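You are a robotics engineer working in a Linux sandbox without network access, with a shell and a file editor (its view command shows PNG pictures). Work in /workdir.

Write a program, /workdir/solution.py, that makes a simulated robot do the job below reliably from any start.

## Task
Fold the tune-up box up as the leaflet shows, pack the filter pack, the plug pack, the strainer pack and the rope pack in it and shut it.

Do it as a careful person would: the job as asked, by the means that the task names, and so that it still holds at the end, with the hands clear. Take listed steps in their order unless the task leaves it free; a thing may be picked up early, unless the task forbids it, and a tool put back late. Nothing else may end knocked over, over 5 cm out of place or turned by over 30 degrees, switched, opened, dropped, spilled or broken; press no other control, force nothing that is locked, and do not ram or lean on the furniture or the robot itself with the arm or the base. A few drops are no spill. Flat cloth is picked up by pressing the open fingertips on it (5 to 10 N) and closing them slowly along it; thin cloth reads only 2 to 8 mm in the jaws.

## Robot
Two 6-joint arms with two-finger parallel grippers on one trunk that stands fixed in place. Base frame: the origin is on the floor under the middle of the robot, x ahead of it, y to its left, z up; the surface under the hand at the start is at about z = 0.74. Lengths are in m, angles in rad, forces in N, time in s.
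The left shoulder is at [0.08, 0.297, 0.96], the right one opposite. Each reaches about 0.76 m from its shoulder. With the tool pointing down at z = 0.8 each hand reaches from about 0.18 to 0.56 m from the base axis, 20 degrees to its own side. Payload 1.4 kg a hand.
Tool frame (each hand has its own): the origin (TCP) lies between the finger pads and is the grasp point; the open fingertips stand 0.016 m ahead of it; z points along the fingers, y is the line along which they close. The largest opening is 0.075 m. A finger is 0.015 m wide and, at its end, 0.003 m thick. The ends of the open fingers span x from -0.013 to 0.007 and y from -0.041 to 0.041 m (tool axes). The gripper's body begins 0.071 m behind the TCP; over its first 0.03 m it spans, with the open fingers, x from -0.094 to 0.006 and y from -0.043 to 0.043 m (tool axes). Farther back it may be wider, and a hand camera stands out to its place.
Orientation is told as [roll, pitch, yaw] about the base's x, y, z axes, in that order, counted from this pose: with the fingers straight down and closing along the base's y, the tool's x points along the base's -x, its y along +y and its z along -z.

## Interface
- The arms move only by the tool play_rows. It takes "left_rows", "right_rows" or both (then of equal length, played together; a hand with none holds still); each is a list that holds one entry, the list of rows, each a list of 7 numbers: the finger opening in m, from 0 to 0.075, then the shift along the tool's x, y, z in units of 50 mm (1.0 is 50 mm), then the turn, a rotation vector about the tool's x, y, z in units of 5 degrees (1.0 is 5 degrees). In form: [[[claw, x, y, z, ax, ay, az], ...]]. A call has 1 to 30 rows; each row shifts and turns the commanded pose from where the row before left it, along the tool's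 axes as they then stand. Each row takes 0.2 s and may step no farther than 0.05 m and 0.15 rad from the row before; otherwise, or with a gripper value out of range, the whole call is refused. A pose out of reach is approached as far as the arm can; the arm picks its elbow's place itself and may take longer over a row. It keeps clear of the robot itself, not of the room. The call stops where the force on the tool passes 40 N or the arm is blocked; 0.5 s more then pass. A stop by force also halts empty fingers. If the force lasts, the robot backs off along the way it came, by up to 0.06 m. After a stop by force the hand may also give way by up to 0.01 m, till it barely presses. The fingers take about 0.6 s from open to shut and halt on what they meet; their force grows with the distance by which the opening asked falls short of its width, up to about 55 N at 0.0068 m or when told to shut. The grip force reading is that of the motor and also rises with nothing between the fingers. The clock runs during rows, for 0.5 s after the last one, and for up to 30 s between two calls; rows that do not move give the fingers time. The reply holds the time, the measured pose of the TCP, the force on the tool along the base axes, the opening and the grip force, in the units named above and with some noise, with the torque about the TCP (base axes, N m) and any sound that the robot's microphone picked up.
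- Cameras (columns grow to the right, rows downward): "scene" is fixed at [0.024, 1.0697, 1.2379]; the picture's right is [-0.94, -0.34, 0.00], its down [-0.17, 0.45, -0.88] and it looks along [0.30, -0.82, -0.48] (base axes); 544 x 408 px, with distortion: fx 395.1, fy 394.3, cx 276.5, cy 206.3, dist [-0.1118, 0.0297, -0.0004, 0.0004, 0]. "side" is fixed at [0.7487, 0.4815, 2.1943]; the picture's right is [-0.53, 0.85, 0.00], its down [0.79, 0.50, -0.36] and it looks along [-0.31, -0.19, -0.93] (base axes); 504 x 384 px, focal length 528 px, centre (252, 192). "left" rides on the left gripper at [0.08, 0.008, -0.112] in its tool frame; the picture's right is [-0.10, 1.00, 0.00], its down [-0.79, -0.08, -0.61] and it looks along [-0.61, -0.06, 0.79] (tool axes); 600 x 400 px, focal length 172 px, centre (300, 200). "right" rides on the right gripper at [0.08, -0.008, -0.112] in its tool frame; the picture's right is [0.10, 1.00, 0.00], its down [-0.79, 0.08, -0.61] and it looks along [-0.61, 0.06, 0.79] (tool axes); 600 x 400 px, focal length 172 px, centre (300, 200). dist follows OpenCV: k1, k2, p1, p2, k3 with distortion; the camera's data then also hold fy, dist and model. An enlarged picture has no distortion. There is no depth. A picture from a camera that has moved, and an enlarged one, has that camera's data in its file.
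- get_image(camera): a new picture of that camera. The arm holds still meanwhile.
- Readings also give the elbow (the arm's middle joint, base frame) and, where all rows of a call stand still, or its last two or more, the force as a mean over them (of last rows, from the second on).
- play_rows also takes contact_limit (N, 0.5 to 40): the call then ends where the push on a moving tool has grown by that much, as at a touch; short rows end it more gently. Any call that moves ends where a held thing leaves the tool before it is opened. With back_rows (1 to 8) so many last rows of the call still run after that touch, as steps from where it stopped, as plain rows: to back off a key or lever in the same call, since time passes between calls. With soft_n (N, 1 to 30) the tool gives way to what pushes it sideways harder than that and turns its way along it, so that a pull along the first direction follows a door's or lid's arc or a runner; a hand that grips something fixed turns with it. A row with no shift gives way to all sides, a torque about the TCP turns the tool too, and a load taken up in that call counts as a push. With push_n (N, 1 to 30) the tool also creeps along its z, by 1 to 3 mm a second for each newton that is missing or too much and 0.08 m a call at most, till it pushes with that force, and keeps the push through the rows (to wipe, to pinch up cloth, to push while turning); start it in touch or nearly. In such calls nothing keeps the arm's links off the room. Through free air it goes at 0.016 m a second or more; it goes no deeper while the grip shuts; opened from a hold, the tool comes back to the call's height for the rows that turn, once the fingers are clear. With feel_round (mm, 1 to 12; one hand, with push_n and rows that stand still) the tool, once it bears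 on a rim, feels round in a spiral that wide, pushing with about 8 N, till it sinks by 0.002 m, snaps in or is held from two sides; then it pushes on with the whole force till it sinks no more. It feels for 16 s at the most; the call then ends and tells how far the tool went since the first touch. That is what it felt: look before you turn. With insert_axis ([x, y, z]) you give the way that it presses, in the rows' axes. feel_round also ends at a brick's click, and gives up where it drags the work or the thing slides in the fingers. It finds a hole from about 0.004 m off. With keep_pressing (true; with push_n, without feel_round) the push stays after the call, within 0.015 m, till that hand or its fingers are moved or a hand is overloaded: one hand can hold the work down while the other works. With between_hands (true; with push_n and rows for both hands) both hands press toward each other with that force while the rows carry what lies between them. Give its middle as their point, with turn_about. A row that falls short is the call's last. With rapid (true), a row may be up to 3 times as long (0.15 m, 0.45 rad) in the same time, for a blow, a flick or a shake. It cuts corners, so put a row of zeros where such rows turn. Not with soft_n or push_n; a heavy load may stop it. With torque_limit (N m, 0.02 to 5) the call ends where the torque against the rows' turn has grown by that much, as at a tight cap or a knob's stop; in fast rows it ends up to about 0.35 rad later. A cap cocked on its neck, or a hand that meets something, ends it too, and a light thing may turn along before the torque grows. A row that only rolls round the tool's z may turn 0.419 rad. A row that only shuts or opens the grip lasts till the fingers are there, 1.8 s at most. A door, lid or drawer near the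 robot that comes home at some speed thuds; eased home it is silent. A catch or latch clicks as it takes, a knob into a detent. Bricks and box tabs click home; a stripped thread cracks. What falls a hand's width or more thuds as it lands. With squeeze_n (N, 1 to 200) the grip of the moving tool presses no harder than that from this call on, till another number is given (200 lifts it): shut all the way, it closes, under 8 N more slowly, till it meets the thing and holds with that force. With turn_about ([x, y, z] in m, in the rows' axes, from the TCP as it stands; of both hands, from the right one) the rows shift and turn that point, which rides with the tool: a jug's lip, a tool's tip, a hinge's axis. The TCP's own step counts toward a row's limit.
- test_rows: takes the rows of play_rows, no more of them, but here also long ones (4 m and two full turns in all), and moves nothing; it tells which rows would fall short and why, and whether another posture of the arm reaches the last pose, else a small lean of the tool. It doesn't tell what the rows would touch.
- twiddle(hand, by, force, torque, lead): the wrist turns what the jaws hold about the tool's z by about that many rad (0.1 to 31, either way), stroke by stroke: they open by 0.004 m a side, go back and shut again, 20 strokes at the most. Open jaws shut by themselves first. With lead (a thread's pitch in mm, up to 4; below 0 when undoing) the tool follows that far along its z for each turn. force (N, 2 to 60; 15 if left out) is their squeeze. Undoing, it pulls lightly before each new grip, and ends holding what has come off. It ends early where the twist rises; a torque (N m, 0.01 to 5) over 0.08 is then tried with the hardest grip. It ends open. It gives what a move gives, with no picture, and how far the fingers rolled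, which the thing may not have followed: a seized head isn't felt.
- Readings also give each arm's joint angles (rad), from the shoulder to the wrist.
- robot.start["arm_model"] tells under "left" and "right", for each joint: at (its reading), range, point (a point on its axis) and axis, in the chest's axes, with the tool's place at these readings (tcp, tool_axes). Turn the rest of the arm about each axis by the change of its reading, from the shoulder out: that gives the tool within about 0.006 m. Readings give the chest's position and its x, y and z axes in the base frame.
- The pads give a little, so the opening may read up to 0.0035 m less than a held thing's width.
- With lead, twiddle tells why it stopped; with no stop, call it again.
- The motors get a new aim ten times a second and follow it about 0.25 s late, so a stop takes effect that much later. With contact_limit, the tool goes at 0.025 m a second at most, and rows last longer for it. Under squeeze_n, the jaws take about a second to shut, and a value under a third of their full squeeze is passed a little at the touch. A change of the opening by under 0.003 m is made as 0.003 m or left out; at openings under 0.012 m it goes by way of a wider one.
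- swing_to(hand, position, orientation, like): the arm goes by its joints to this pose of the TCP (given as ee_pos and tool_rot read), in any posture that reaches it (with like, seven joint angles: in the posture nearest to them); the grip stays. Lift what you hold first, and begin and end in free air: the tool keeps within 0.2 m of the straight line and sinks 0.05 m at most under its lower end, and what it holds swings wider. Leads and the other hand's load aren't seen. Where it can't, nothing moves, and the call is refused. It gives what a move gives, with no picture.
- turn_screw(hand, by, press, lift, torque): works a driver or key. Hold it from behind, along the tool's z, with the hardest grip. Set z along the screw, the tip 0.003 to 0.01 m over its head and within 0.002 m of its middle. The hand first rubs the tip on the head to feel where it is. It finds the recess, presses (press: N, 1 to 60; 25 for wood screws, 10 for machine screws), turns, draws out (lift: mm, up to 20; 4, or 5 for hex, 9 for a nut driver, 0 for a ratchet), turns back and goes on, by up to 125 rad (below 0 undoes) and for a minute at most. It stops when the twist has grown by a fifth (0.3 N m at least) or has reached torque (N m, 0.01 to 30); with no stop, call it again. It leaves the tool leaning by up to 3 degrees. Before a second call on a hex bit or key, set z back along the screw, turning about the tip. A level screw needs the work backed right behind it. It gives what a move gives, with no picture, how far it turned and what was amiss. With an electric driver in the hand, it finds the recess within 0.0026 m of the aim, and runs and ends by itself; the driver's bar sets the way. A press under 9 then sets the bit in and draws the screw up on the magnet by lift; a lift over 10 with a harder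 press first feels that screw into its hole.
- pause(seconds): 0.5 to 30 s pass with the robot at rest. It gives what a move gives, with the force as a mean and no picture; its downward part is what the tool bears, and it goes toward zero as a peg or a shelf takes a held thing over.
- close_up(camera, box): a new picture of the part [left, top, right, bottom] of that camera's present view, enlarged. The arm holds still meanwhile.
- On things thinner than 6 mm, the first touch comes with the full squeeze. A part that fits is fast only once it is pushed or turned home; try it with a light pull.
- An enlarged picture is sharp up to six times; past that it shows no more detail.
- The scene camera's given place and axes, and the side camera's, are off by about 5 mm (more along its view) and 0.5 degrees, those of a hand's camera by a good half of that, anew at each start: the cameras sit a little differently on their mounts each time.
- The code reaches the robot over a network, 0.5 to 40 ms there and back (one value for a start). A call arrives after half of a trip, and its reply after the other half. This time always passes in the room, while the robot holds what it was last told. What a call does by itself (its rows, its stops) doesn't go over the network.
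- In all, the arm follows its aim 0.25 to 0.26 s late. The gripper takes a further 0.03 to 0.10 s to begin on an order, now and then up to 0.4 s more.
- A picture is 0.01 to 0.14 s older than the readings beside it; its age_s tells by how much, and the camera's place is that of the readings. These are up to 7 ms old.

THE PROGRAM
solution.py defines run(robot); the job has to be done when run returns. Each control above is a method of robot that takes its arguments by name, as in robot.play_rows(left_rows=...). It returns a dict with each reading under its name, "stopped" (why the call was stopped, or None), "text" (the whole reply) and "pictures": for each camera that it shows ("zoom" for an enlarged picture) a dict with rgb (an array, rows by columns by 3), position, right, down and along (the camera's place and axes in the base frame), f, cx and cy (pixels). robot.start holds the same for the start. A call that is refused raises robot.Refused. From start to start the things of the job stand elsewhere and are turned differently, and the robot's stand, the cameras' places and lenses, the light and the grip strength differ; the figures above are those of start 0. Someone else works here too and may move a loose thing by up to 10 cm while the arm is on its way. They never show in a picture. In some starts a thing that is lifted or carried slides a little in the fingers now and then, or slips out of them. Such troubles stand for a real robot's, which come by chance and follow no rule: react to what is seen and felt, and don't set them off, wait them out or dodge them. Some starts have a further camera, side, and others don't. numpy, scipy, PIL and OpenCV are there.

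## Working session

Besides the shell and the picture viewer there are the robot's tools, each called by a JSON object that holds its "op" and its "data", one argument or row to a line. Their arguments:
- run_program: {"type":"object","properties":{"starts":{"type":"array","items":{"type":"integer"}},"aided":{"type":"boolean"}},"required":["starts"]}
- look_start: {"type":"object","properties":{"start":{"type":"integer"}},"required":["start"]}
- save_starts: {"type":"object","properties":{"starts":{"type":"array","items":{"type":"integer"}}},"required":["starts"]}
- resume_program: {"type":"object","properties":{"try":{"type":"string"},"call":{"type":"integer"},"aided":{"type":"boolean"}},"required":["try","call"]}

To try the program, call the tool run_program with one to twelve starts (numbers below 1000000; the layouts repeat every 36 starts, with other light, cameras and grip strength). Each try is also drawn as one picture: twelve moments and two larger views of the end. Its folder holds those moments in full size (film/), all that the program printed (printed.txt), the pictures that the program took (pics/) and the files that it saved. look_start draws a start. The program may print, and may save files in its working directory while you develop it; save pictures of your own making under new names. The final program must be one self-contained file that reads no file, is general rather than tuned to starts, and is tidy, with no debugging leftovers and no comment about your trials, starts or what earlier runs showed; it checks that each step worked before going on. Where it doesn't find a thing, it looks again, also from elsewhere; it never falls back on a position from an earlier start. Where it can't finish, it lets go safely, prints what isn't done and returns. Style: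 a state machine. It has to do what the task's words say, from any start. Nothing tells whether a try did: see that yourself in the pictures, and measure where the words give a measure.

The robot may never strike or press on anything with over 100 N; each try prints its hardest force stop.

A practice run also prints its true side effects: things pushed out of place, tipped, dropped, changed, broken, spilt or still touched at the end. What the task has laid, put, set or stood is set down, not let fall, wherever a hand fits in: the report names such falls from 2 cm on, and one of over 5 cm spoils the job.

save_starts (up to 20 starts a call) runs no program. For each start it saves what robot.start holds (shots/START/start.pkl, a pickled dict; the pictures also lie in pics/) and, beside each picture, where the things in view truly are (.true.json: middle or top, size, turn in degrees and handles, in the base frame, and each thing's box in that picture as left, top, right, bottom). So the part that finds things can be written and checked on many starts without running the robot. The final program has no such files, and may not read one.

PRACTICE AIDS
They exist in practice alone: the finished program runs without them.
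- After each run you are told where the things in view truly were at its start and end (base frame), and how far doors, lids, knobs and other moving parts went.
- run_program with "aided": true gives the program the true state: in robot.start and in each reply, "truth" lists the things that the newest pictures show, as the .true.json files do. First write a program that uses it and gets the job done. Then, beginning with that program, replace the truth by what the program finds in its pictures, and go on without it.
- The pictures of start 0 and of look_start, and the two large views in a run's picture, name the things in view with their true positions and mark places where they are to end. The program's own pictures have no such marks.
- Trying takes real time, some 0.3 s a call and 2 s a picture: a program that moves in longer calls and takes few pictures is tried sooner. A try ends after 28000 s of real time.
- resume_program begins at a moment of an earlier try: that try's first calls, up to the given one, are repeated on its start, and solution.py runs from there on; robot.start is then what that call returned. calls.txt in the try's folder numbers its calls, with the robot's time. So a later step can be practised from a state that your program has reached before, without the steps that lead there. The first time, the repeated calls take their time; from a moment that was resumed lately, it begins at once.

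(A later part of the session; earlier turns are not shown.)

View /tmp/endsA.png

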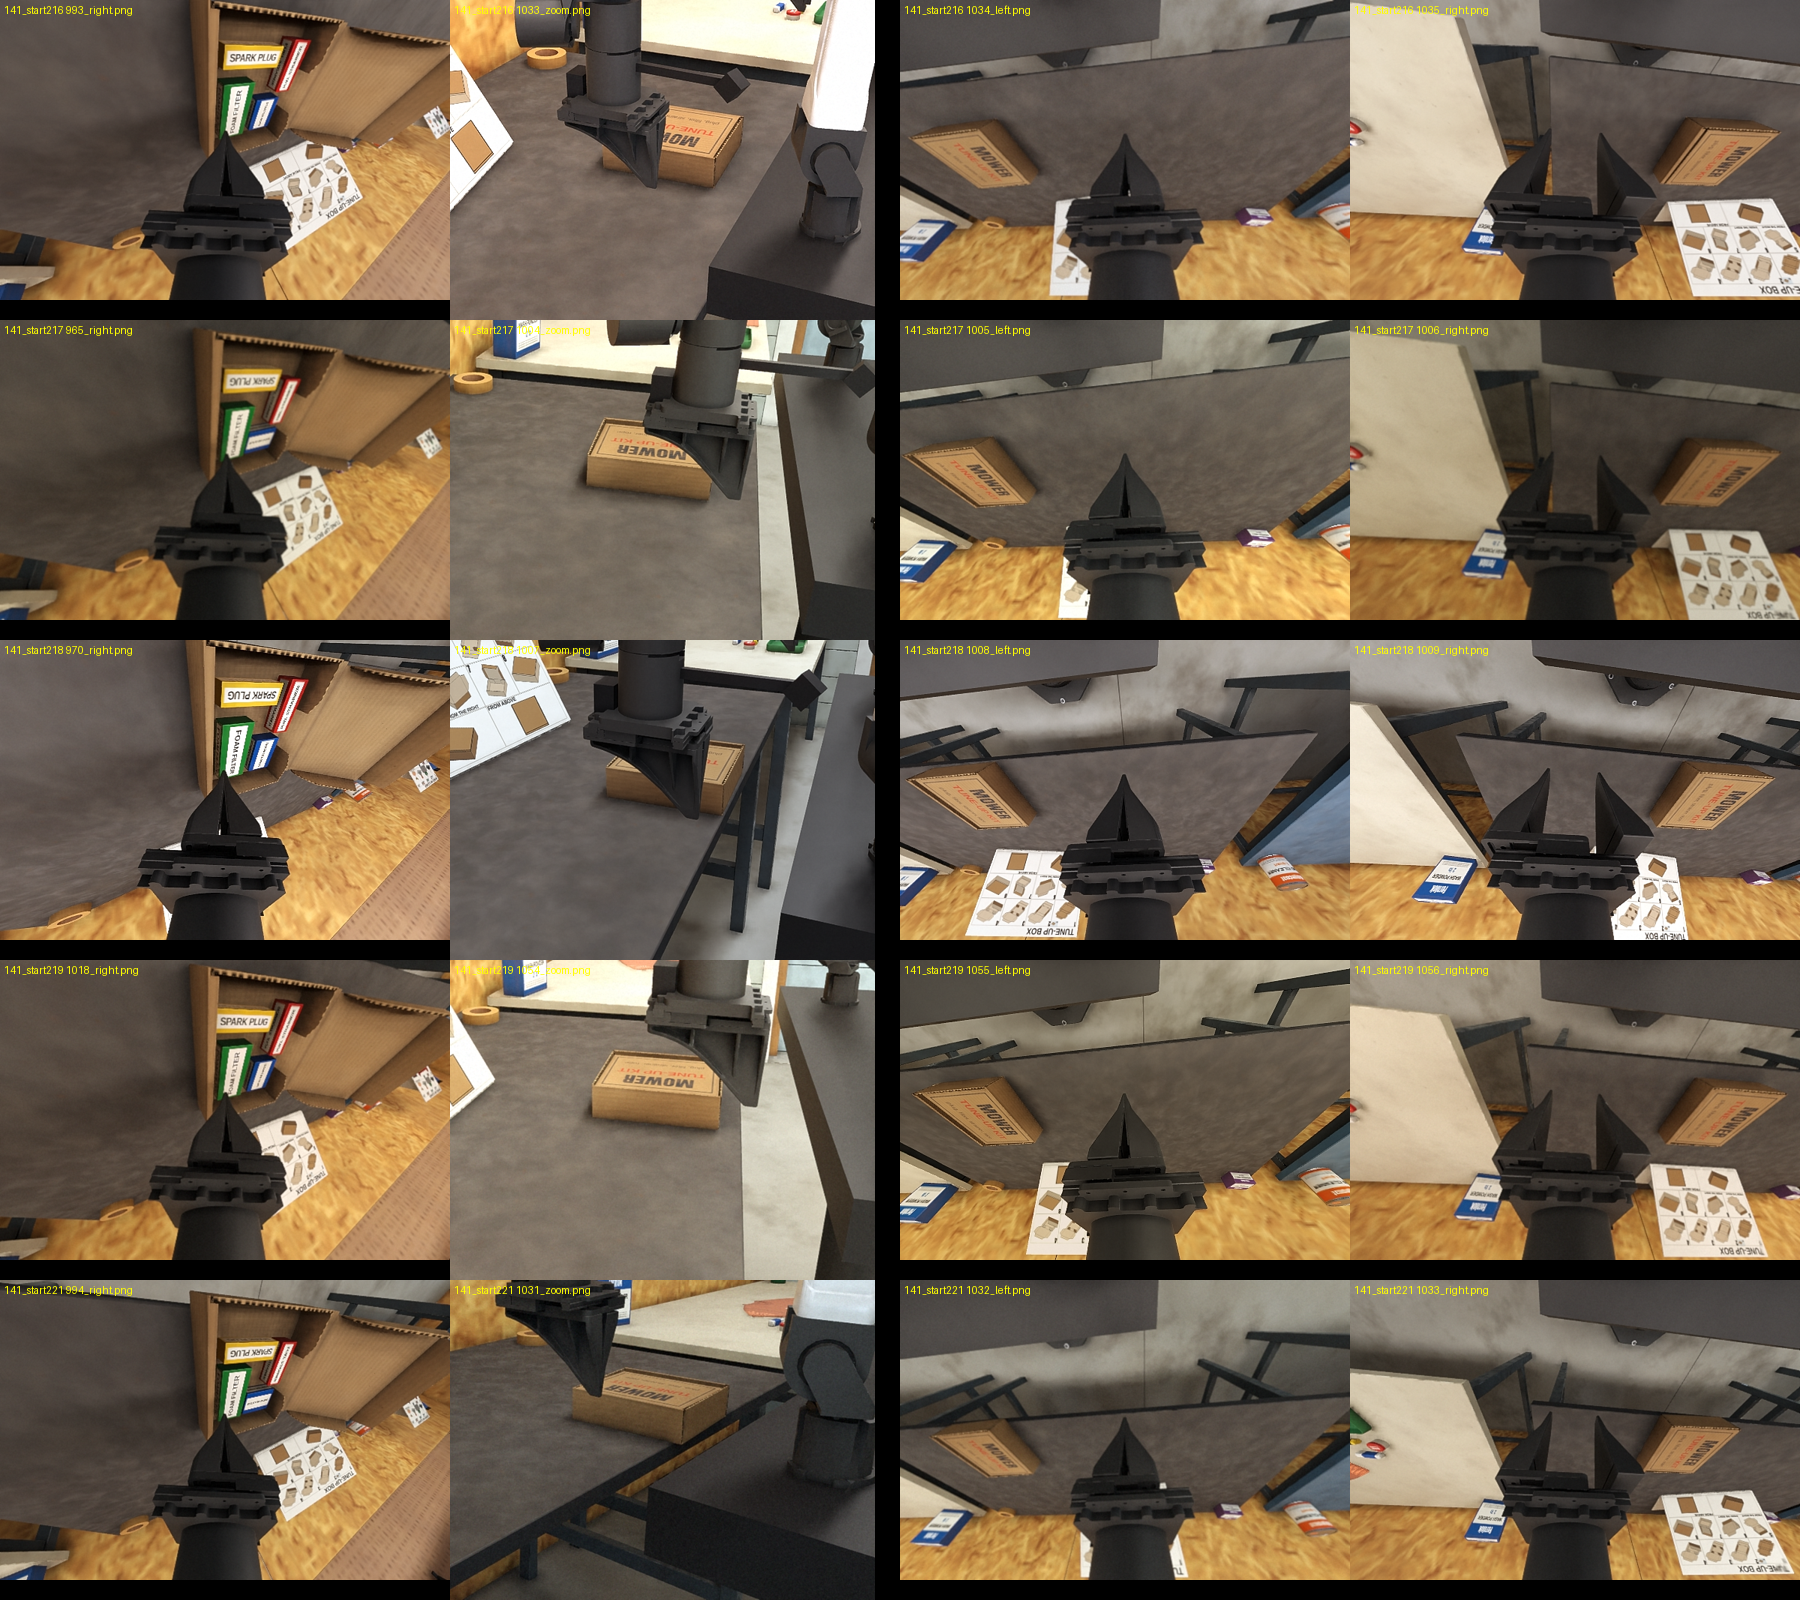

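View /tmp/endsB.png

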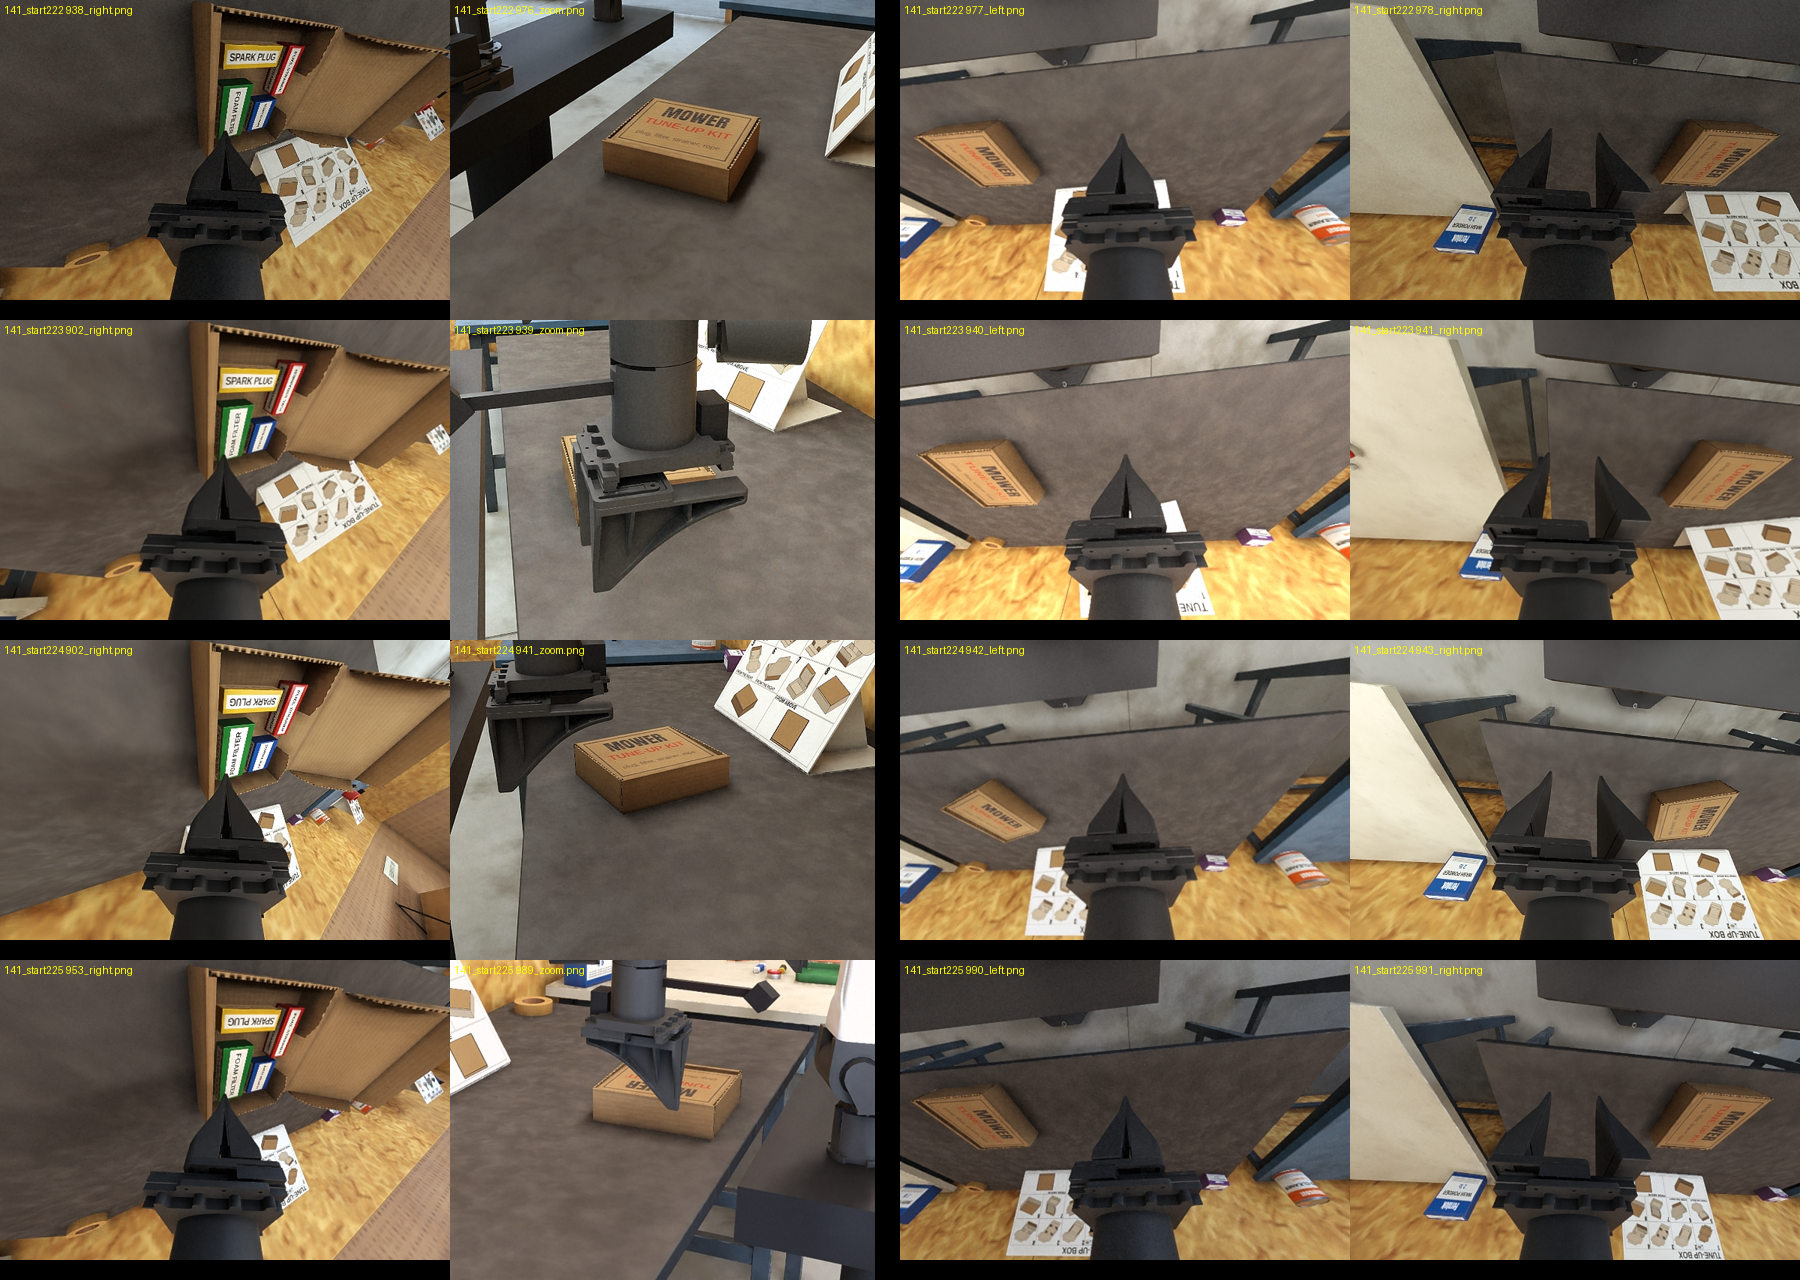

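```bash
cd /workdir; python3 -m pyflakes solution.py 2>&1 | head; python3 - <<'E'
import ast,re,collections
src=open('solution.py').read(); t=ast.parse(src)
words=collections.Counter(re.findall(r'[A-Za-z_]\w*',src))
names=[]
for n in ast.walk(t):
    if isinstance(n,(ast.FunctionDef,ast.ClassDef)): names.append(n.name)
for n in t.body:
    if isinstance(n,ast.Assign):
        for x in ast.walk(n.targets[0]):
            if isinstance(x,ast.Name): names.append(x.id)
print('unused:',[n for n in names if words[n]<2])
for f in ast.walk(t):
    if isinstance(f,ast.FunctionDef):
        st={x.id for x in ast.walk(f) if isinstance(x,ast.Name) and isinstance(x.ctx,ast.Store)}|{a.arg for a in f.args.args}
        ld={x.id for x in ast.walk(f) if isinstance(x,ast.Name) and isinstance(x.ctx,ast.Load)}
        u=st-ld-{'_','self'}
        if u: print(f.name,u)
attrs=collections.defaultdict(set)
for x in ast.walk(t):
    if isinstance(x,ast.Attribute): attrs[x.attr].add(type(x.ctx).__name__)
print('write-only attrs:',[a for a,c in attrs.items() if c=={'Store'}])
print('longest line',max(map(len,src.splitlines())))
E
grep -n -i "truth\|open(\|pickle\|debug\|trial\|start [0-9]\|earlier\|TODO\|note\b\|import os\|sleep\|print(" solution.py; grep -n "#" solution.py | cut -c1-170
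```

```text
python3.13: No module named pyflakes
unused: []
best_shift {'row'}
write-only attrs: []
longest line 132
2631:        print(f"Not done: stopped at '{self.state.replace('_', ' ')}' ({reason}).")
2644:                print(f"{self.state}: {trouble}")
2649:        print("The box is folded, packed and shut.")
14:# Lengths are in mm and angles in degrees everywhere; the robot's units appear only in Robot calls.
19:TIP = 16.0                      # the fingertips lie this far ahead of the TCP
117:# ---------------------------------------------------------------- arms
124:JOINT_STIFFNESS = np.array([4.0, 7.0, 5.5, 0.3, 0.3, 0.17])     # N m per degree
353:# ---------------------------------------------------------------- the box
442:# ---------------------------------------------------------------- seeing
445:           "wall": (22, 55, 0.55)}                                  # range of hue, least saturation
447:STEEPEST = {"side": 87, "ear": 93, "wing": 93}      # no such crease stays bent farther by itself
448:FOUND = 0.6                     # the share of its contour that has to be seen in place for the box to count as found
875:# ---------------------------------------------------------------- hands and eyes together
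877:PLATE = shift(32, 0, 828), np.array([122.0, 441.0, 30.0])          # the trunk's plate: its middle and half size
890:        self.things = {}                # name -> (pose, half size) of what stands on the table
891:        self.packed = {}                # the same for what lies in the box, relative to the box
892:        self.held = None                # hand, pack, and the tool's pose in the pack's frame
994:# ---------------------------------------------------------------- keeping clear
1186:# ---------------------------------------------------------------- finding things
1190:LEAFLET_FACE = frame(rot(Y, 30)) @ shift(0, 0, 153)                # seen from the middle of its lower edge
1193:# Hand postures for learning the arm's errors: place from the point looked at (x, outward, z), yaw, pitch, roll.
1197:# Places from which a hand's camera overlooks the table: hand, x, y, and the heading that it faces.
1233:        self.unsure = set()             # creases whose angles have to be found anew
1234:        self.firm = set()               # creases that are locked
1235:        self.calm = True                # whether the box has been left alone since it was last seen
1272:    # -- the packs
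1351:    # -- the box
1421:    # -- learning the errors of arms and cameras
1458:# ---------------------------------------------------------------- folding
1475:PULLING_SPOTS = ((0, 166, 70, 0), (8, 161, 70, 0), (10, 166, -40, 0), (14, 157, 70, 0), (18, 157, -70, 0))    # cost, place
1478:# The inner fingertip's way round the front crease: its place and its push (inward, upward), the hand's outward
1479:# lean and its opening. It spirals inward, so that the front wall stays short of upright and doesn't crush the ears.
1546:    holder = None                       # the hand that last held the blank down
1547:    caution = 0.0                       # what a plan has to have to spare; more after a trouble
1549:    # -- choosing postures
1586:    # -- holding the blank down
1617:    # -- folding a panel up with one hand
1713:    # -- moving the blank
1829:    # -- turning the ears in
1922:    # -- rolling the front wall over
2016:    # -- folding the back wall up, with the lid on the table
2069:# ---------------------------------------------------------------- shutting the lid
2075:TUCK = ((63, 85), (64, 102), (66, 113), (72, 113), (77, 110))       # lid and flap while the flap goes in
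2208:# ---------------------------------------------------------------- packing
2214:WORK_AREAS = ((530, -290), (610, -170))        # far and right bounds of the room that the folding takes
2405:# ---------------------------------------------------------------- the job
```

```bash
cd /workdir; for s in 216 219 225 217 220; do echo "== $s"; grep -n -i "stop\|thud" runs/141_start$s/calls.txt | cut -c1-160 | head -8; done; head -5 runs/141_start219/calls.txt; cat src/i_pack.py
```

```text
== 216
== 219
== 225
== 217
== 220
1 0.1 s get_image
2 2.1 s get_image
3 2.4 s get_image
4 2.6 s get_image
5 2.7 s get_image
from h_shut import *


# ---------------------------------------------------------------- packing

SEATS = {"filter": (25, -30, 0), "plug": (-57, -16, 90), "strainer": (-39, 54, 0), "rope": (40, 36, 0)}
HANDY_PLACE = (370, -320)
PACK_SQUEEZE = 12.0
CARRY_HEIGHT = 68.0
WORK_AREAS = ((530, -290), (610, -170))        # far and right bounds of the room that the folding takes


def pack_balls(name, pose):
    """Balls that fill a pack."""
    half = half_size(name)
    radius = half.min()
    along, across = (np.linspace(radius - h, h - radius, math.ceil(h / radius)) for h in half[:2])
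    return np.array([(*apply(pose, (a, b, 0)), radius + 1) for a in along for b in across])


def grasps_on(name):
    """Poses of the tool across a pack, each with its pitch."""
    return [(pitch, tip_pose(aim(-Z, side * X) @ rot(Y, pitch), (0, 0, 17 - half_size(name)[2]), (-3, 0, 6)))
            for side in (-1, 1) for pitch in range(-48, 37, 12)]


def is_clear_of_walls(name, pose, margin):
    """Whether a pack, at a pose in the box, leaves room for the lid's wings and flap."""
    u, v, _ = apply(pose, CORNERS * half_size(name)).T
    return np.abs(u).max() <= 88 - margin and v.min() >= -70 + margin and v.max() <= 82 - margin


class Packer(Closer):
    def is_seated(self, name, margin=0):
        return name in self.packed and is_clear_of_walls(name, self.packed[name][0], margin)

    def is_handy(self, name):
        return name in self.things and math.dist(self.pose_of(name)[:2, 3], HANDY_PLACE) < 60

    def is_free(self, name, pose, margin, blocks):
        """Whether a pack could lie there, over the table and clear of everything else."""
        balls = pack_balls(name, pose)
        gaps = [gap for n, gap in zip(blocks.names, blocks.gaps(balls)) if n != name]
        return min(map(self.inland, balls)) > 30 and min(gaps, default=99) > margin

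    def seats(self, name):
        """Free places in the box: the planned one, or else the nearest others."""
        planned, box = SEATS[name], self.estimate.box()
        others = Blocks({n: block for n, block in self.blocks().blocks.items() if n in PACK_SIZES or n == "lid"})
        places = sorted(itertools.product(range(-70, 71, 5), range(-60, 66, 5), (0, 90)), key=lambda p: math.dist(p, planned))
        poses = (planar(*place, CARD + half_size(name)[2]) for place in (planned, *places))
        free = (box @ pose for pose in poses if is_clear_of_walls(name, pose, 5) and self.is_free(name, box @ pose, 4, others))
        return [pose @ planar(0, 0, turn) for pose in itertools.islice(free, 10) for turn in (0, 180)]

    def parking_places(self, name):
        """Free places to the right of the work, the farthest first."""
        blocks = self.blocks()
        poses = (planar(x, y, yaw, TABLE_Z + half_size(name)[2]) for y in range(-480, -219, 25) for x in range(250, 611, 20)
                 for yaw in (0, 180, 90, 270))
        return [pose for pose in poses if not self.is_in_the_way(name, pose) and self.is_free(name, pose, 38, blocks)]

    def free_places(self, name, xs=range(250, 671, 30), ys=range(-470, 401, 30)):
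        """Free places on the table, the handiest first."""
        blocks, yaw = self.blocks(), heading(self.estimate.box()[:, 0]) + SEATS[name][2]
        places = sorted(itertools.product(xs, ys), key=lambda p: math.dist(p, HANDY_PLACE))
        poses = (planar(*place, yaw + turn, TABLE_Z + half_size(name)[2]) for place in places for turn in (0, 180, 90, 270))
        return (pose for pose in poses if self.is_free(name, pose, 38, blocks))

    def handy_places(self, name):
        """Free places from which the right hand takes a pack most easily, lying as it will in its seat."""
        return list(itertools.islice(self.free_places(name, range(270, 491, 20), range(-460, -199, 20)), 60))

    @staticmethod
    def is_in_the_way(name, pose):
        x, y, _ = apply(pose, CORNERS * half_size(name)).T
        return any(x.min() < far and y.max() > right for far, right in WORK_AREAS)

    def plan_setting_down(self, hand, name, grasp, goals, blocks):
        """The first goal that the hand reaches with ease, else the easiest, as (ease, goal)."""
        rated = []
        for rank, goal in enumerate(goals):
            poses = [goal @ grasp, shift(0, 0, CARRY_HEIGHT) @ goal @ grasp]
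            ease = self.ease(hand, poses, PACK_SIZES[name][1] - 2, [name, "table", "floor"], blocks, 5)
            rated.append((ease - min(rank // 2, 4), goal))
            if ease >= 4:
                break
        return max(rated, key=lambda option: option[0], default=(-99.0, None))

    def plan_packing(self):
        """Makes sure that the right hand reaches all the seats, and that the lid can then be shut."""
        for name in PACK_SIZES:
            goals, blocks = self.seats(name)[:2], self.blocks()
            for pitches in ((-24, -36), (-12, 0)):
                self.best([self.plan_setting_down("right", name, grasp, goals, blocks) for pitch, grasp in grasps_on(name)
                           if pitch in pitches], f"pack the {name} pack")
        self.plan_shutting()

    def plan_taking(self, name, goals):
        """Picks a hand, a grasp and an opening that also serve for one of the goals."""
        pose, half = self.pose_of(name), half_size(name)
        blocks, rated = self.blocks(), []
        for hand, (pitch, grasp) in itertools.product(HANDS, grasps_on(name)):
            poses = [pose @ grasp, shift(0, 0, CARRY_HEIGHT) @ pose @ grasp]
            for spare in (26, 14):
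                gap = min(OPEN, 2 * half[1] + spare)
                ease = self.ease(hand, poses, gap, [name, "floor"], blocks, 4)
                if ease >= 0:
                    ease += self.plan_setting_down(hand, name, grasp, goals, blocks)[0]
                    rated.append((ease + 0.3 * spare - 0.05 * abs(pitch) - 4 * (hand == "left"), (hand, grasp, gap)))
                    break
        return self.best(rated, f"take the {name} pack")

    def take(self, name, hand, grasp, gap):
        self.park(other(hand))
        self.travel(hand, shift(0, 0, 58) @ self.pose_of(name) @ grasp, grip=gap)
        self.see_pack(hand, name, self.pose_of(name))
        T = self.pose_of(name) @ grasp
        self.home_in(hand, shift(0, 0, 32) @ T, within=2)
        if self.lower(hand, T):
            raise Trouble(f"the fingers met something beside the {name} pack")
        self.hands.set_grip(hand, 0, squeeze_n=PACK_SQUEEZE)
        self.note("#took " + name, hand)
        self.held = hand, name, inv(self.pose_of(name)) @ self.where(hand)
        self.forget(name)
        self.check_hold()
        self.rise(hand, CARRY_HEIGHT)
        self.check_hold()

    def holds_pack(self):
        return self.held is not None and abs(self.hands.gap(self.held[0]) - PACK_SIZES[self.held[1]][1]) < 7

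    def check_hold(self):
        if not self.holds_pack():
            raise Trouble(f"the {self.held[1]} pack is not in the fingers")

    def choose_place(self, choices):
        """A goal for the held pack, from the first choice of places that has one in reach; at the last, any free place."""
        hand, name, grasp = self.held
        for places in (*choices, self.free_places):
            with contextlib.suppress(NoRoom):
                return self.best([self.plan_setting_down(hand, name, grasp, places(name), self.blocks())], "set it down")
        raise NoRoom(f"no room to set the {name} pack down")

    def set_down(self, *choices):
        """Carries the held pack to a place, lowers it until it bears, and lets go.

        A pack that has slid down in the fingers unseen bears early, but not by as much as one that lands on another."""
        hand, name, grasp = self.held
        goal, box = self.choose_place(choices), self.estimate.box()
        in_box = self.lies_in_box(name, goal)
        self.travel(hand, shift(0, 0, CARRY_HEIGHT) @ goal @ grasp, load=pack_balls(name, inv(grasp)), speed=120)
        self.check_hold()
        if in_box:
            self.look(hand)
            goal = self.estimate.box() @ inv(box) @ goal
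        grasp = self.see_held(hand, name, grasp)
        for height, within in ((58, 2), (32, 1.5)) if in_box else ((32, 4),):
            self.home_in(hand, shift(0, 0, height) @ goal @ grasp, within=within)
            self.check_hold()
        bears = self.lower(hand, shift(0, 0, -20) @ goal @ grasp)
        height = (self.where(hand) @ inv(grasp))[2, 3] - goal[2, 3]
        self.note(f"#down {name} {height:.1f}", hand)
        if height > 22 or (height < -17 and not bears):
            self.rise(hand, CARRY_HEIGHT)
            self.spot_packs(hand, list(self.packed))
            raise Trouble(f"the {name} pack did not come to rest where it should")
        self.go(hand, shift(0, 0, 2) @ self.where(hand), grip=PACK_SIZES[name][1] + 7, settle=1, squeeze_n=200)
        self.held = None
        self.put(name, goal)
        self.rise(hand, 75)
        self.spot_packs(hand, [name])

    def plan_fetching(self, name):
        """Picks a hand, a pose of its closed fingertips on a pack, and a pull that brings it nearer to the right arm."""
        pose, blocks, rated = self.pose_of(name), self.blocks(), []
        top = apply(pose, half_size(name) * Z)
        for hand in HANDS:
            outward = heading(top - arm_base(hand))
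            pulls = [length * (rot(Z, outward + aside) @ -X) for aside in range(-60, 61, 20) for length in (70, 110, 150)]
            gains = [math.dist(top, arm_base("right")) - math.dist(top + pull, arm_base("right")) for pull in pulls]
            pulls = [(pull, gain) for pull, gain in zip(pulls, gains) if gain > 25
                     and all(self.is_free(name, shift(s * pull) @ pose, 5 + 20 * s, blocks) for s in (0.25, 0.5, 0.75, 1))]
            for tilt, camera in itertools.product((15, 30, 40, 50, 58, 65), (-100, -75, -50, 0, 50, 75, 100)):
                T = tip_pose(leaning(tilt, outward + 180, outward + 180 + camera), top, TIP_POINT)
                ease = self.ease(hand, [T, shift(0, 0, 40) @ T], 0, [name], blocks, 12)
                for pull, gain in pulls if ease >= 0 else ():
                    along = self.ease(hand, [shift(s * pull) @ T for s in (0.5, 1)], 0, [name], blocks)
                    rated.append((min(ease, along) + 0.1 * gain - 0.1 * tilt - 15 * (hand == "left"), (hand, T, pull)))
        return self.best(rated, f"reach the {name} pack")

    def fetch(self, name, hand, T, pull):
        """Slides a pack that can't be gripped where it lies."""
        pose = self.pose_of(name)
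        self.park(other(hand))
        self.travel(hand, shift(0, 0, 40) @ T, grip=0)
        self.see_pack(hand, name, pose)
        self.stroke(hand, shift(self.pose_of(name)[:3, 3] - pose[:3, 3]) @ T, pull, 6)
        self.put(name, shift(pull) @ self.pose_of(name))
        if self.spot_packs(hand, [name]):
            self.find_packs([name])
```

{"op": "run_program", "data": {
  "starts": [226,227,228,229,230,231,232,233,234,235,237,240]
}}

```text
start 226: the program ran to its end; ended at 1520 s after 953 calls; force stops 1, the hardest at 40 N; side effects: none; picture: runs/142_start226/film.png
truly, at the start (base frame, m): tune-up box middle [0.379, 0.147, 0.741], turned -7.0 degrees; filter pack middle [0.327, -0.181, 0.753], turned -46.0 degrees; tune-up box inside top [0.38, 0.148, 0.743], turned -7.0 degrees; plug pack middle [0.618, -0.109, 0.752], turned -122.0 degrees; strainer pack middle [0.483, -0.142, 0.754], turned 17.0 degrees; rope pack middle [0.367, -0.354, 0.752], turned -39.0 degrees; tune-up box left front ear middle [0.244, 0.049, 0.741], turned to -0.0 degrees (shut 90.0, open 0.0); tune-up box left side middle [0.257, 0.161, 0.741], turned to 0.0 degrees (shut 90.0, open 0.0); tune-up box front wall middle [0.366, 0.034, 0.741], turned to -0.0 degrees (shut 90.0, open 0.0); tune-up box wall top middle [0.363, 0.004, 0.741], turned to -0.0 degrees (shut 90.0, open 0.0); tune-up box inner wall middle [0.359, -0.025, 0.741], turned to -0.0 degrees (shut 90.0, open 0.0); tune-up box left back ear middle [0.27, 0.273, 0.741], turned to 0.0 degrees (shut 90.0, open 0.0); tune-up box back wall middle [0.393, 0.259, 0.741], turned to -0.0 degrees (shut 90.0, open 0.0); tune-up box right front ear middle [0.489, 0.021, 0.741], turned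 to -0.0 degrees (shut 90.0, open 0.0); tune-up box right side middle [0.502, 0.132, 0.741], turned to 0.0 degrees (shut 90.0, open 0.0); tune-up box left lid wing middle [0.294, 0.383, 0.741], turned to 0.0 degrees (shut 90.0, open 0.0)
truly, at the end (base frame, m): tune-up box middle [0.381, -0.027, 0.741], turned 2.0 degrees; filter pack middle [0.404, -0.055, 0.756], turned -179.0 degrees; tune-up box inside top [0.381, -0.025, 0.743], turned 2.0 degrees; plug pack middle [0.322, -0.042, 0.755], turned -88.0 degrees; strainer pack middle [0.354, 0.029, 0.757], turned 2.0 degrees; rope pack middle [0.43, 0.008, 0.755], turned 2.0 degrees; tune-up box left front ear middle [0.317, -0.112, 0.768], turned to 89.6 degrees (shut 90.0, open 0.0); tune-up box wall top middle [0.384, -0.11, 0.795], turned to 82.2 degrees (shut 90.0, open 0.0); tune-up box front wall middle [0.384, -0.114, 0.768], turned to 89.5 degrees (shut 90.0, open 0.0); tune-up box inner wall middle [0.384, -0.107, 0.769], turned to 96.9 degrees (shut 90.0, open 0.0); tune-up box lid flap middle [0.384, -0.102, 0.767], turned to 85.7 degrees (shut 90.0, open 0.0); tune-up box left back ear middle [0.312, 0.054, 0.768], turned to 89.5 degrees (shut 90.0, open 0.0); tune-up box back wall middle [0.379, 0.061, 0.768], turned to 87.7 degrees (shut 90.0, open 0.0); tune-up box right front ear middle [0.451, -0.108, 0.768], turned to 89.6 degrees (shut 90.0, open 0.0); tune-up box left side middle [0.285, -0.03, 0.768], turned to 90.4 degrees (shut 90.0, open 0.0); tune-up box left lid wing middle [0.29, -0.025, 0.771], turned to 92.2 degrees (shut 90.0, open 0.0)
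truly, parts that move: tune-up box left front ear turns from 90 (shut) to 0 (open) degrees: -0 at the start, -3.3 to 138.6 on the way, 89.6 at the end; tune-up box left side turns from 90 (shut) to 0 (open) degrees: 0 at the start, 0 to 136.8 on the way, 90.4 at the end; tune-up box front wall turns from 90 (shut) to 0 (open) degrees: -0 at the start, -0.1 to 91.1 on the way, 89.5 at the end; tune-up box wall top turns from 90 (shut) to 0 (open) degrees: -0 at the start, -0 to 82.5 on the way, 82.2 at the end; tune-up box inner wall turns from 90 (shut) to 0 (open) degrees: -0 at the start, -0.1 to 121.9 on the way, 96.9 at the end; tune-up box left back ear turns from 90 (shut) to 0 (open) degrees: 0 at the start, -3.3 to 142.9 on the way, 89.5 at the end; tune-up box back wall turns from 90 (shut) to 0 (open) degrees: -0 at the start, -0.3 to 90.5 on the way, 87.7 at the end; tune-up box right front ear turns from 90 (shut) to 0 (open) degrees: -0 at the start, -3.6 to 143 on the way, 89.6 at the end
raise_sides: the arm was stopped: stopped in row 2 (left hand): the force on the tool passed its limit at 40 N (the readings are from after the stop); the commanded pose is now the measured one
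The box is folded, packed and shut.

start 227: the program ran to its end; ended at 1486 s after 924 calls; force stops 0; side effects: none; picture: runs/142_start227/film.png
truly, at the start (base frame, m): tune-up box middle [0.351, 0.118, 0.741], turned 2.0 degrees; filter pack middle [0.248, -0.205, 0.753], turned 95.0 degrees; tune-up box inside top [0.351, 0.119, 0.743], turned 2.0 degrees; plug pack middle [0.284, -0.322, 0.752], turned -175.0 degrees; strainer pack middle [0.398, -0.18, 0.754], turned 80.0 degrees; rope pack middle [0.404, -0.334, 0.752], turned -178.0 degrees; tune-up box left front ear middle [0.233, 0.0, 0.741], turned to -0.0 degrees (shut 90.0, open 0.0); tune-up box front wall middle [0.356, 0.005, 0.741], turned to -0.0 degrees (shut 90.0, open 0.0); tune-up box wall top middle [0.357, -0.025, 0.741], turned to -0.0 degrees (shut 90.0, open 0.0); tune-up box inner wall middle [0.358, -0.055, 0.741], turned to -0.0 degrees (shut 90.0, open 0.0); tune-up box left side middle [0.228, 0.113, 0.741], turned to 0.0 degrees (shut 90.0, open 0.0); tune-up box right front ear middle [0.479, 0.01, 0.741], turned to -0.0 degrees (shut 90.0, open 0.0); tune-up box right side middle [0.474, 0.123, 0.741], turned to 0.0 degrees (shut 90.0, open 0.0); tune-up box left back ear middle [0.224, 0.225, 0.741], turned to 0.0 degrees (shut 90.0, open 0.0); tune-up box back wall middle [0.347, 0.231, 0.741], turned to -0.0 degrees (shut 90.0, open 0.0); tune-up box right back ear middle [0.47, 0.235, 0.741], turned to 0.0 degrees (shut 90.0, open 0.0)
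truly, at the end (base frame, m): tune-up box middle [0.382, -0.025, 0.741], turned 0.0 degrees; filter pack middle [0.406, -0.056, 0.756], turned -180.0 degrees; tune-up box inside top [0.382, -0.023, 0.743], turned 0.0 degrees; plug pack middle [0.324, -0.042, 0.755], turned -89.0 degrees; strainer pack middle [0.342, 0.029, 0.757], turned 0.0 degrees; rope pack middle [0.422, 0.011, 0.755], turned -180.0 degrees; tune-up box left front ear middle [0.315, -0.109, 0.768], turned to 89.6 degrees (shut 90.0, open 0.0); tune-up box wall top middle [0.382, -0.109, 0.795], turned to 85.3 degrees (shut 90.0, open 0.0); tune-up box front wall middle [0.382, -0.112, 0.768], turned to 89.5 degrees (shut 90.0, open 0.0); tune-up box inner wall middle [0.382, -0.105, 0.769], turned to 93.9 degrees (shut 90.0, open 0.0); tune-up box lid flap middle [0.382, -0.1, 0.767], turned to 85.5 degrees (shut 90.0, open 0.0); tune-up box left back ear middle [0.314, 0.058, 0.768], turned to 89.5 degrees (shut 90.0, open 0.0); tune-up box right front ear middle [0.449, -0.108, 0.768], turned to 89.6 degrees (shut 90.0, open 0.0); tune-up box back wall middle [0.381, 0.063, 0.768], turned to 87.7 degrees (shut 90.0, open 0.0); tune-up box left side middle [0.285, -0.026, 0.768], turned to 89.9 degrees (shut 90.0, open 0.0); tune-up box left lid wing middle [0.29, -0.021, 0.771], turned to 91.2 degrees (shut 90.0, open 0.0)
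truly, parts that move: tune-up box left front ear turns from 90 (shut) to 0 (open) degrees: -0 at the start, -3.2 to 139.2 on the way, 89.6 at the end; tune-up box front wall turns from 90 (shut) to 0 (open) degrees: -0 at the start, -0.1 to 91.5 on the way, 89.5 at the end; tune-up box wall top turns from 90 (shut) to 0 (open) degrees: -0 at the start, -0 to 85.6 on the way, 85.3 at the end; tune-up box inner wall turns from 90 (shut) to 0 (open) degrees: -0 at the start, -0.2 to 120.7 on the way, 93.9 at the end; tune-up box left side turns from 90 (shut) to 0 (open) degrees: 0 at the start, 0 to 136.8 on the way, 89.9 at the end; tune-up box right front ear turns from 90 (shut) to 0 (open) degrees: -0 at the start, -4.2 to 143.8 on the way, 89.6 at the end; tune-up box right side turns from 90 (shut) to 0 (open) degrees: 0 at the start, 0 to 137.5 on the way, 89.6 at the end; tune-up box left back ear turns from 90 (shut) to 0 (open) degrees: 0 at the start, -3.3 to 140.9 on the way, 89.5 at the end
The box is folded, packed and shut.

start 228: the program ran to its end; ended at 1511 s after 959 calls; force stops 1, the hardest at 40 N; side effects: none; picture: runs/142_start228/film.png
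truly, at the start (base frame, m): tune-up box middle [0.418, 0.307, 0.741], turned 9.0 degrees; filter pack middle [0.433, -0.122, 0.753], turned 108.0 degrees; tune-up box inside top [0.418, 0.308, 0.743], turned 9.0 degrees; plug pack middle [0.611, -0.141, 0.752], turned 5.0 degrees; strainer pack middle [0.599, -0.054, 0.754], turned -161.0 degrees; rope pack middle [0.501, 0.038, 0.752], turned -65.0 degrees; tune-up box left front ear middle [0.315, 0.175, 0.741], turned to -0.0 degrees (shut 90.0, open 0.0); tune-up box front wall middle [0.437, 0.195, 0.741], turned to -0.0 degrees (shut 90.0, open 0.0); tune-up box wall top middle [0.442, 0.166, 0.741], turned to -0.0 degrees (shut 90.0, open 0.0); tune-up box left side middle [0.297, 0.286, 0.741], turned to 0.0 degrees (shut 90.0, open 0.0); tune-up box inner wall middle [0.446, 0.137, 0.741], turned to -0.0 degrees (shut 90.0, open 0.0); tune-up box right front ear middle [0.558, 0.216, 0.741], turned to -0.0 degrees (shut 90.0, open 0.0); tune-up box left back ear middle [0.278, 0.397, 0.741], turned to 0.0 degrees (shut 90.0, open 0.0); tune-up box back wall middle [0.399, 0.418, 0.741], turned to -0.0 degrees (shut 90.0, open 0.0); tune-up box right side middle [0.54, 0.327, 0.741], turned to 0.0 degrees (shut 90.0, open 0.0); tune-up box right back ear middle [0.521, 0.438, 0.741], turned to 0.0 degrees (shut 90.0, open 0.0)
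truly, at the end (base frame, m): tune-up box middle [0.379, 0.002, 0.741], turned 3.0 degrees; filter pack middle [0.403, -0.026, 0.756], turned 3.0 degrees; plug pack middle [0.322, -0.016, 0.755], turned 92.0 degrees; strainer pack middle [0.336, 0.056, 0.757], turned -178.0 degrees; rope pack middle [0.417, 0.041, 0.755], turned -178.0 degrees; tune-up box left front ear middle [0.316, -0.085, 0.768], turned to 89.6 degrees (shut 90.0, open 0.0); tune-up box left back ear middle [0.308, 0.082, 0.768], turned to 89.5 degrees (shut 90.0, open 0.0); tune-up box wall top middle [0.383, -0.082, 0.795], turned to 87.7 degrees (shut 90.0, open 0.0); tune-up box front wall middle [0.383, -0.085, 0.768], turned to 89.5 degrees (shut 90.0, open 0.0); tune-up box back wall middle [0.375, 0.089, 0.768], turned to 87.7 degrees (shut 90.0, open 0.0); tune-up box inner wall middle [0.383, -0.078, 0.769], turned to 91.5 degrees (shut 90.0, open 0.0); tune-up box lid flap middle [0.382, -0.073, 0.768], turned to 86.0 degrees (shut 90.0, open 0.0); tune-up box right back ear middle [0.442, 0.088, 0.768], turned to 89.6 degrees (shut 90.0, open 0.0); tune-up box right front ear middle [0.45, -0.078, 0.768], turned to 89.6 degrees (shut 90.0, open 0.0); tune-up box left side middle [0.283, -0.003, 0.768], turned to 90.3 degrees (shut 90.0, open 0.0); tune-up box left lid wing middle [0.287, 0.002, 0.772], turned to 91.4 degrees (shut 90.0, open 0.0)
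truly, parts that move: tune-up box left front ear turns from 90 (shut) to 0 (open) degrees: -0 at the start, -2.4 to 141.6 on the way, 89.6 at the end; tune-up box front wall turns from 90 (shut) to 0 (open) degrees: -0 at the start, -0.1 to 90.9 on the way, 89.5 at the end; tune-up box wall top turns from 90 (shut) to 0 (open) degrees: -0 at the start, -0 to 89 on the way, 87.7 at the end; tune-up box left side turns from 90 (shut) to 0 (open) degrees: 0 at the start, 0 to 136.2 on the way, 90.3 at the end; tune-up box inner wall turns from 90 (shut) to 0 (open) degrees: -0 at the start, -0 to 121 on the way, 91.5 at the end; tune-up box right front ear turns from 90 (shut) to 0 (open) degrees: -0 at the start, -5 to 147.5 on the way, 89.6 at the end; tune-up box left back ear turns from 90 (shut) to 0 (open) degrees: 0 at the start, -2.5 to 140.2 on the way, 89.5 at the end; tune-up box back wall turns from 90 (shut) to 0 (open) degrees: -0 at the start, -0.1 to 90.5 on the way, 87.7 at the end
make_room: the plug pack is not where it was
raise_sides: the arm was stopped: stopped in row 5 (left hand): the force on the tool passed its limit at 40 N (the readings are from after the stop); the commanded pose is now the measured one
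pack: the plug pack is not in the fingers
The box is folded, packed and shut.

start 229: the program ran to its end; ended at 1481 s after 900 calls; force stops 0; side effects: none; picture: runs/142_start229/film.png
truly, at the start (base frame, m): tune-up box middle [0.435, 0.094, 0.741], turned 2.0 degrees; filter pack middle [0.673, 0.027, 0.753], turned 166.0 degrees; tune-up box inside top [0.435, 0.096, 0.743], turned 2.0 degrees; plug pack middle [0.634, -0.219, 0.752], turned -56.0 degrees; strainer pack middle [0.417, -0.169, 0.754], turned -113.0 degrees; rope pack middle [0.519, -0.177, 0.752], turned -71.0 degrees; tune-up box left side middle [0.312, 0.091, 0.741], turned to 0.0 degrees (shut 90.0, open 0.0); tune-up box left back ear middle [0.31, 0.204, 0.741], turned to 0.0 degrees (shut 90.0, open 0.0); tune-up box left front ear middle [0.315, -0.021, 0.741], turned to -0.0 degrees (shut 90.0, open 0.0); tune-up box back wall middle [0.432, 0.208, 0.741], turned to -0.0 degrees (shut 90.0, open 0.0); tune-up box front wall middle [0.438, -0.019, 0.741], turned to -0.0 degrees (shut 90.0, open 0.0); tune-up box wall top middle [0.439, -0.049, 0.741], turned to -0.0 degrees (shut 90.0, open 0.0); tune-up box left lid wing middle [0.317, 0.316, 0.741], turned to 0.0 degrees (shut 90.0, open 0.0); tune-up box inner wall middle [0.44, -0.078, 0.741], turned to -0.0 degrees (shut 90.0, open 0.0); tune-up box lid middle [0.43, 0.316, 0.741], turned to 0.0 degrees (shut 90.0, open 0.0); tune-up box right side middle [0.559, 0.098, 0.741], turned to 0.0 degrees (shut 90.0, open 0.0)
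truly, at the end (base frame, m): tune-up box middle [0.391, -0.028, 0.741], turned 1.0 degrees; filter pack middle [0.414, -0.055, 0.756], turned -180.0 degrees; tune-up box inside top [0.391, -0.027, 0.743], turned 1.0 degrees; plug pack middle [0.333, -0.045, 0.755], turned 92.0 degrees; strainer pack middle [0.355, 0.027, 0.757], turned -178.0 degrees; rope pack middle [0.43, 0.01, 0.755], turned -178.0 degrees; tune-up box left front ear middle [0.325, -0.113, 0.768], turned to 89.6 degrees (shut 90.0, open 0.0); tune-up box wall top middle [0.392, -0.112, 0.795], turned to 81.9 degrees (shut 90.0, open 0.0); tune-up box front wall middle [0.392, -0.115, 0.768], turned to 89.5 degrees (shut 90.0, open 0.0); tune-up box inner wall middle [0.392, -0.108, 0.769], turned to 97.3 degrees (shut 90.0, open 0.0); tune-up box lid flap middle [0.392, -0.103, 0.767], turned to 85.8 degrees (shut 90.0, open 0.0); tune-up box left back ear middle [0.322, 0.054, 0.768], turned to 89.6 degrees (shut 90.0, open 0.0); tune-up box right front ear middle [0.46, -0.11, 0.768], turned to 89.6 degrees (shut 90.0, open 0.0); tune-up box left side middle [0.294, -0.03, 0.768], turned to 89.6 degrees (shut 90.0, open 0.0); tune-up box back wall middle [0.389, 0.059, 0.768], turned to 87.7 degrees (shut 90.0, open 0.0); tune-up box left lid wing middle [0.299, -0.026, 0.771], turned to 90.9 degrees (shut 90.0, open 0.0)
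truly, parts that move: tune-up box left side turns from 90 (shut) to 0 (open) degrees: 0 at the start, 0 to 135.9 on the way, 89.6 at the end; tune-up box left back ear turns from 90 (shut) to 0 (open) degrees: 0 at the start, -2.8 to 138.4 on the way, 89.6 at the end; tune-up box left front ear turns from 90 (shut) to 0 (open) degrees: -0 at the start, -2.8 to 139.9 on the way, 89.6 at the end; tune-up box back wall turns from 90 (shut) to 0 (open) degrees: -0 at the start, -0.3 to 90.5 on the way, 87.7 at the end; tune-up box front wall turns from 90 (shut) to 0 (open) degrees: -0 at the start, -0.1 to 91 on the way, 89.5 at the end; tune-up box wall top turns from 90 (shut) to 0 (open) degrees: -0 at the start, -0 to 82.1 on the way, 81.9 at the end; tune-up box left lid wing turns from 90 (shut) to 0 (open) degrees: 0 at the start, 0 to 154.3 on the way, 90.9 at the end; tune-up box inner wall turns from 90 (shut) to 0 (open) degrees: -0 at the start, -0 to 121.4 on the way, 97.3 at the end
The box is folded, packed and shut.

start 230: the program ran to its end; ended at 1940 s after 1154 calls; force stops 0; side effects: kit box lid is still touched; kit box flap is still touched; picture: runs/142_start230/film.png
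truly, at the start (base frame, m): tune-up box middle [0.522, 0.197, 0.741], turned 22.0 degrees; filter pack middle [0.368, -0.301, 0.753], turned -167.0 degrees; tune-up box inside top [0.521, 0.198, 0.743], turned 22.0 degrees; plug pack middle [0.603, -0.213, 0.752], turned 54.0 degrees; strainer pack middle [0.558, -0.091, 0.754], turned 44.0 degrees; rope pack middle [0.379, -0.093, 0.752], turned 19.0 degrees; tune-up box left side middle [0.408, 0.15, 0.741], turned to 0.0 degrees (shut 90.0, open 0.0); tune-up box left back ear middle [0.365, 0.254, 0.741], turned to 0.0 degrees (shut 90.0, open 0.0); tune-up box left front ear middle [0.451, 0.046, 0.741], turned to -0.0 degrees (shut 90.0, open 0.0); tune-up box left lid wing middle [0.332, 0.362, 0.741], turned to 0.0 degrees (shut 90.0, open 0.0); tune-up box back wall middle [0.478, 0.302, 0.741], turned to -0.0 degrees (shut 90.0, open 0.0); tune-up box front wall middle [0.565, 0.092, 0.741], turned to -0.0 degrees (shut 90.0, open 0.0); tune-up box wall top middle [0.576, 0.065, 0.741], turned to -0.0 degrees (shut 90.0, open 0.0); tune-up box inner wall middle [0.587, 0.037, 0.741], turned to -0.0 degrees (shut 90.0, open 0.0); tune-up box lid middle [0.437, 0.401, 0.741], turned to 0.0 degrees (shut 90.0, open 0.0); tune-up box right side middle [0.635, 0.244, 0.741], turned to 0.0 degrees (shut 90.0, open 0.0)
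truly, at the end (base frame, m): tune-up box middle [0.272, -0.482, 0.742], turned 0.0 degrees; filter pack middle [0.295, -0.534, 0.757], turned 180.0 degrees; tune-up box inside top [0.272, -0.48, 0.744], turned 0.0 degrees; plug pack middle [0.216, -0.515, 0.755], turned 92.0 degrees; strainer pack middle [0.229, -0.456, 0.757], turned -178.0 degrees; rope pack middle [0.315, -0.483, 0.757], turned 0.0 degrees; tune-up box lid flap middle [0.267, -0.386, 0.958], turned to 76.2 degrees (shut 90.0, open 0.0); tune-up box lid middle [0.269, -0.367, 0.87], turned to 26.8 degrees (shut 90.0, open 0.0); tune-up box left lid wing middle [0.172, -0.387, 0.872], turned to 74.4 degrees (shut 90.0, open 0.0); tune-up box right lid wing middle [0.361, -0.388, 0.877], turned to 90.0 degrees (shut 90.0, open 0.0); tune-up box back wall middle [0.272, -0.383, 0.766], turned to 61.2 degrees (shut 90.0, open 0.0); tune-up box left back ear middle [0.204, -0.397, 0.768], turned to 87.1 degrees (shut 90.0, open 0.0); tune-up box right back ear middle [0.34, -0.398, 0.771], turned to 87.3 degrees (shut 90.0, open 0.0); tune-up box left side middle [0.175, -0.482, 0.766], turned to 88.5 degrees (shut 90.0, open 0.0); tune-up box right side middle [0.369, -0.482, 0.772], turned to 88.8 degrees (shut 90.0, open 0.0); tune-up box wall top middle [0.271, -0.566, 0.796], turned to 75.9 degrees (shut 90.0, open 0.0)
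truly, parts that move: tune-up box left side turns from 90 (shut) to 0 (open) degrees: 0 at the start, 0 to 137.4 on the way, 88.5 at the end; tune-up box left back ear turns from 90 (shut) to 0 (open) degrees: 0 at the start, -4.2 to 140.8 on the way, 87.1 at the end; tune-up box left front ear turns from 90 (shut) to 0 (open) degrees: -0 at the start, -4.1 to 137.4 on the way, 89.9 at the end; tune-up box left lid wing turns from 90 (shut) to 0 (open) degrees: 0 at the start, 0 to 144.6 on the way, 74.4 at the end; tune-up box back wall turns from 90 (shut) to 0 (open) degrees: -0 at the start, -0.5 to 90.8 on the way, 61.2 at the end; tune-up box front wall turns from 90 (shut) to 0 (open) degrees: -0 at the start, -0.1 to 90.9 on the way, 89.6 at the end; tune-up box wall top turns from 90 (shut) to 0 (open) degrees: -0 at the start, -0 to 85.9 on the way, 75.9 at the end; tune-up box inner wall turns from 90 (shut) to 0 (open) degrees: -0 at the start, -0.2 to 120.8 on the way, 102.9 at the end
shut_lid: the flap has landed on something
shut_lid: the arm was stopped: stopped in row 20 (left hand): the arm was blocked (hand on something outside); the commanded pose is now the measured one
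shut_lid: the flap has landed on something
shut_lid: the box is not to be made out
shut_lid: the box is not to be made out
shut_lid: the box is not to be made out
shut_lid: the box is not to be made out
shut_lid: the box is not to be made out
shut_lid: the box is not to be made out
shut_lid: the box is not to be made out
shut_lid: the box is not to be made out
shut_lid: the box is not to be made out
shut_lid: the box is not to be made out
shut_lid: the box is not to be made out
shut_lid: the box is not to be made out
shut_lid: the box is not to be made out
shut_lid: the box is not to be made out
shut_lid: the box is not to be made out
shut_lid: the box is not to be made out
shut_lid: the box is not to be made out
shut_lid: the box is not to be made out
shut_lid: the box is not to be made out
shut_lid: the box is not to be made out
shut_lid: the box is not to be made out
shut_lid: the box is not to be made out
shut_lid: the box is not to be made out
Not done: stopped at 'shut lid' (can't get over the troubles).

start 231: the program ran to its end; ended at 1578 s after 989 calls; force stops 0; side effects: none; picture: runs/142_start231/film.png
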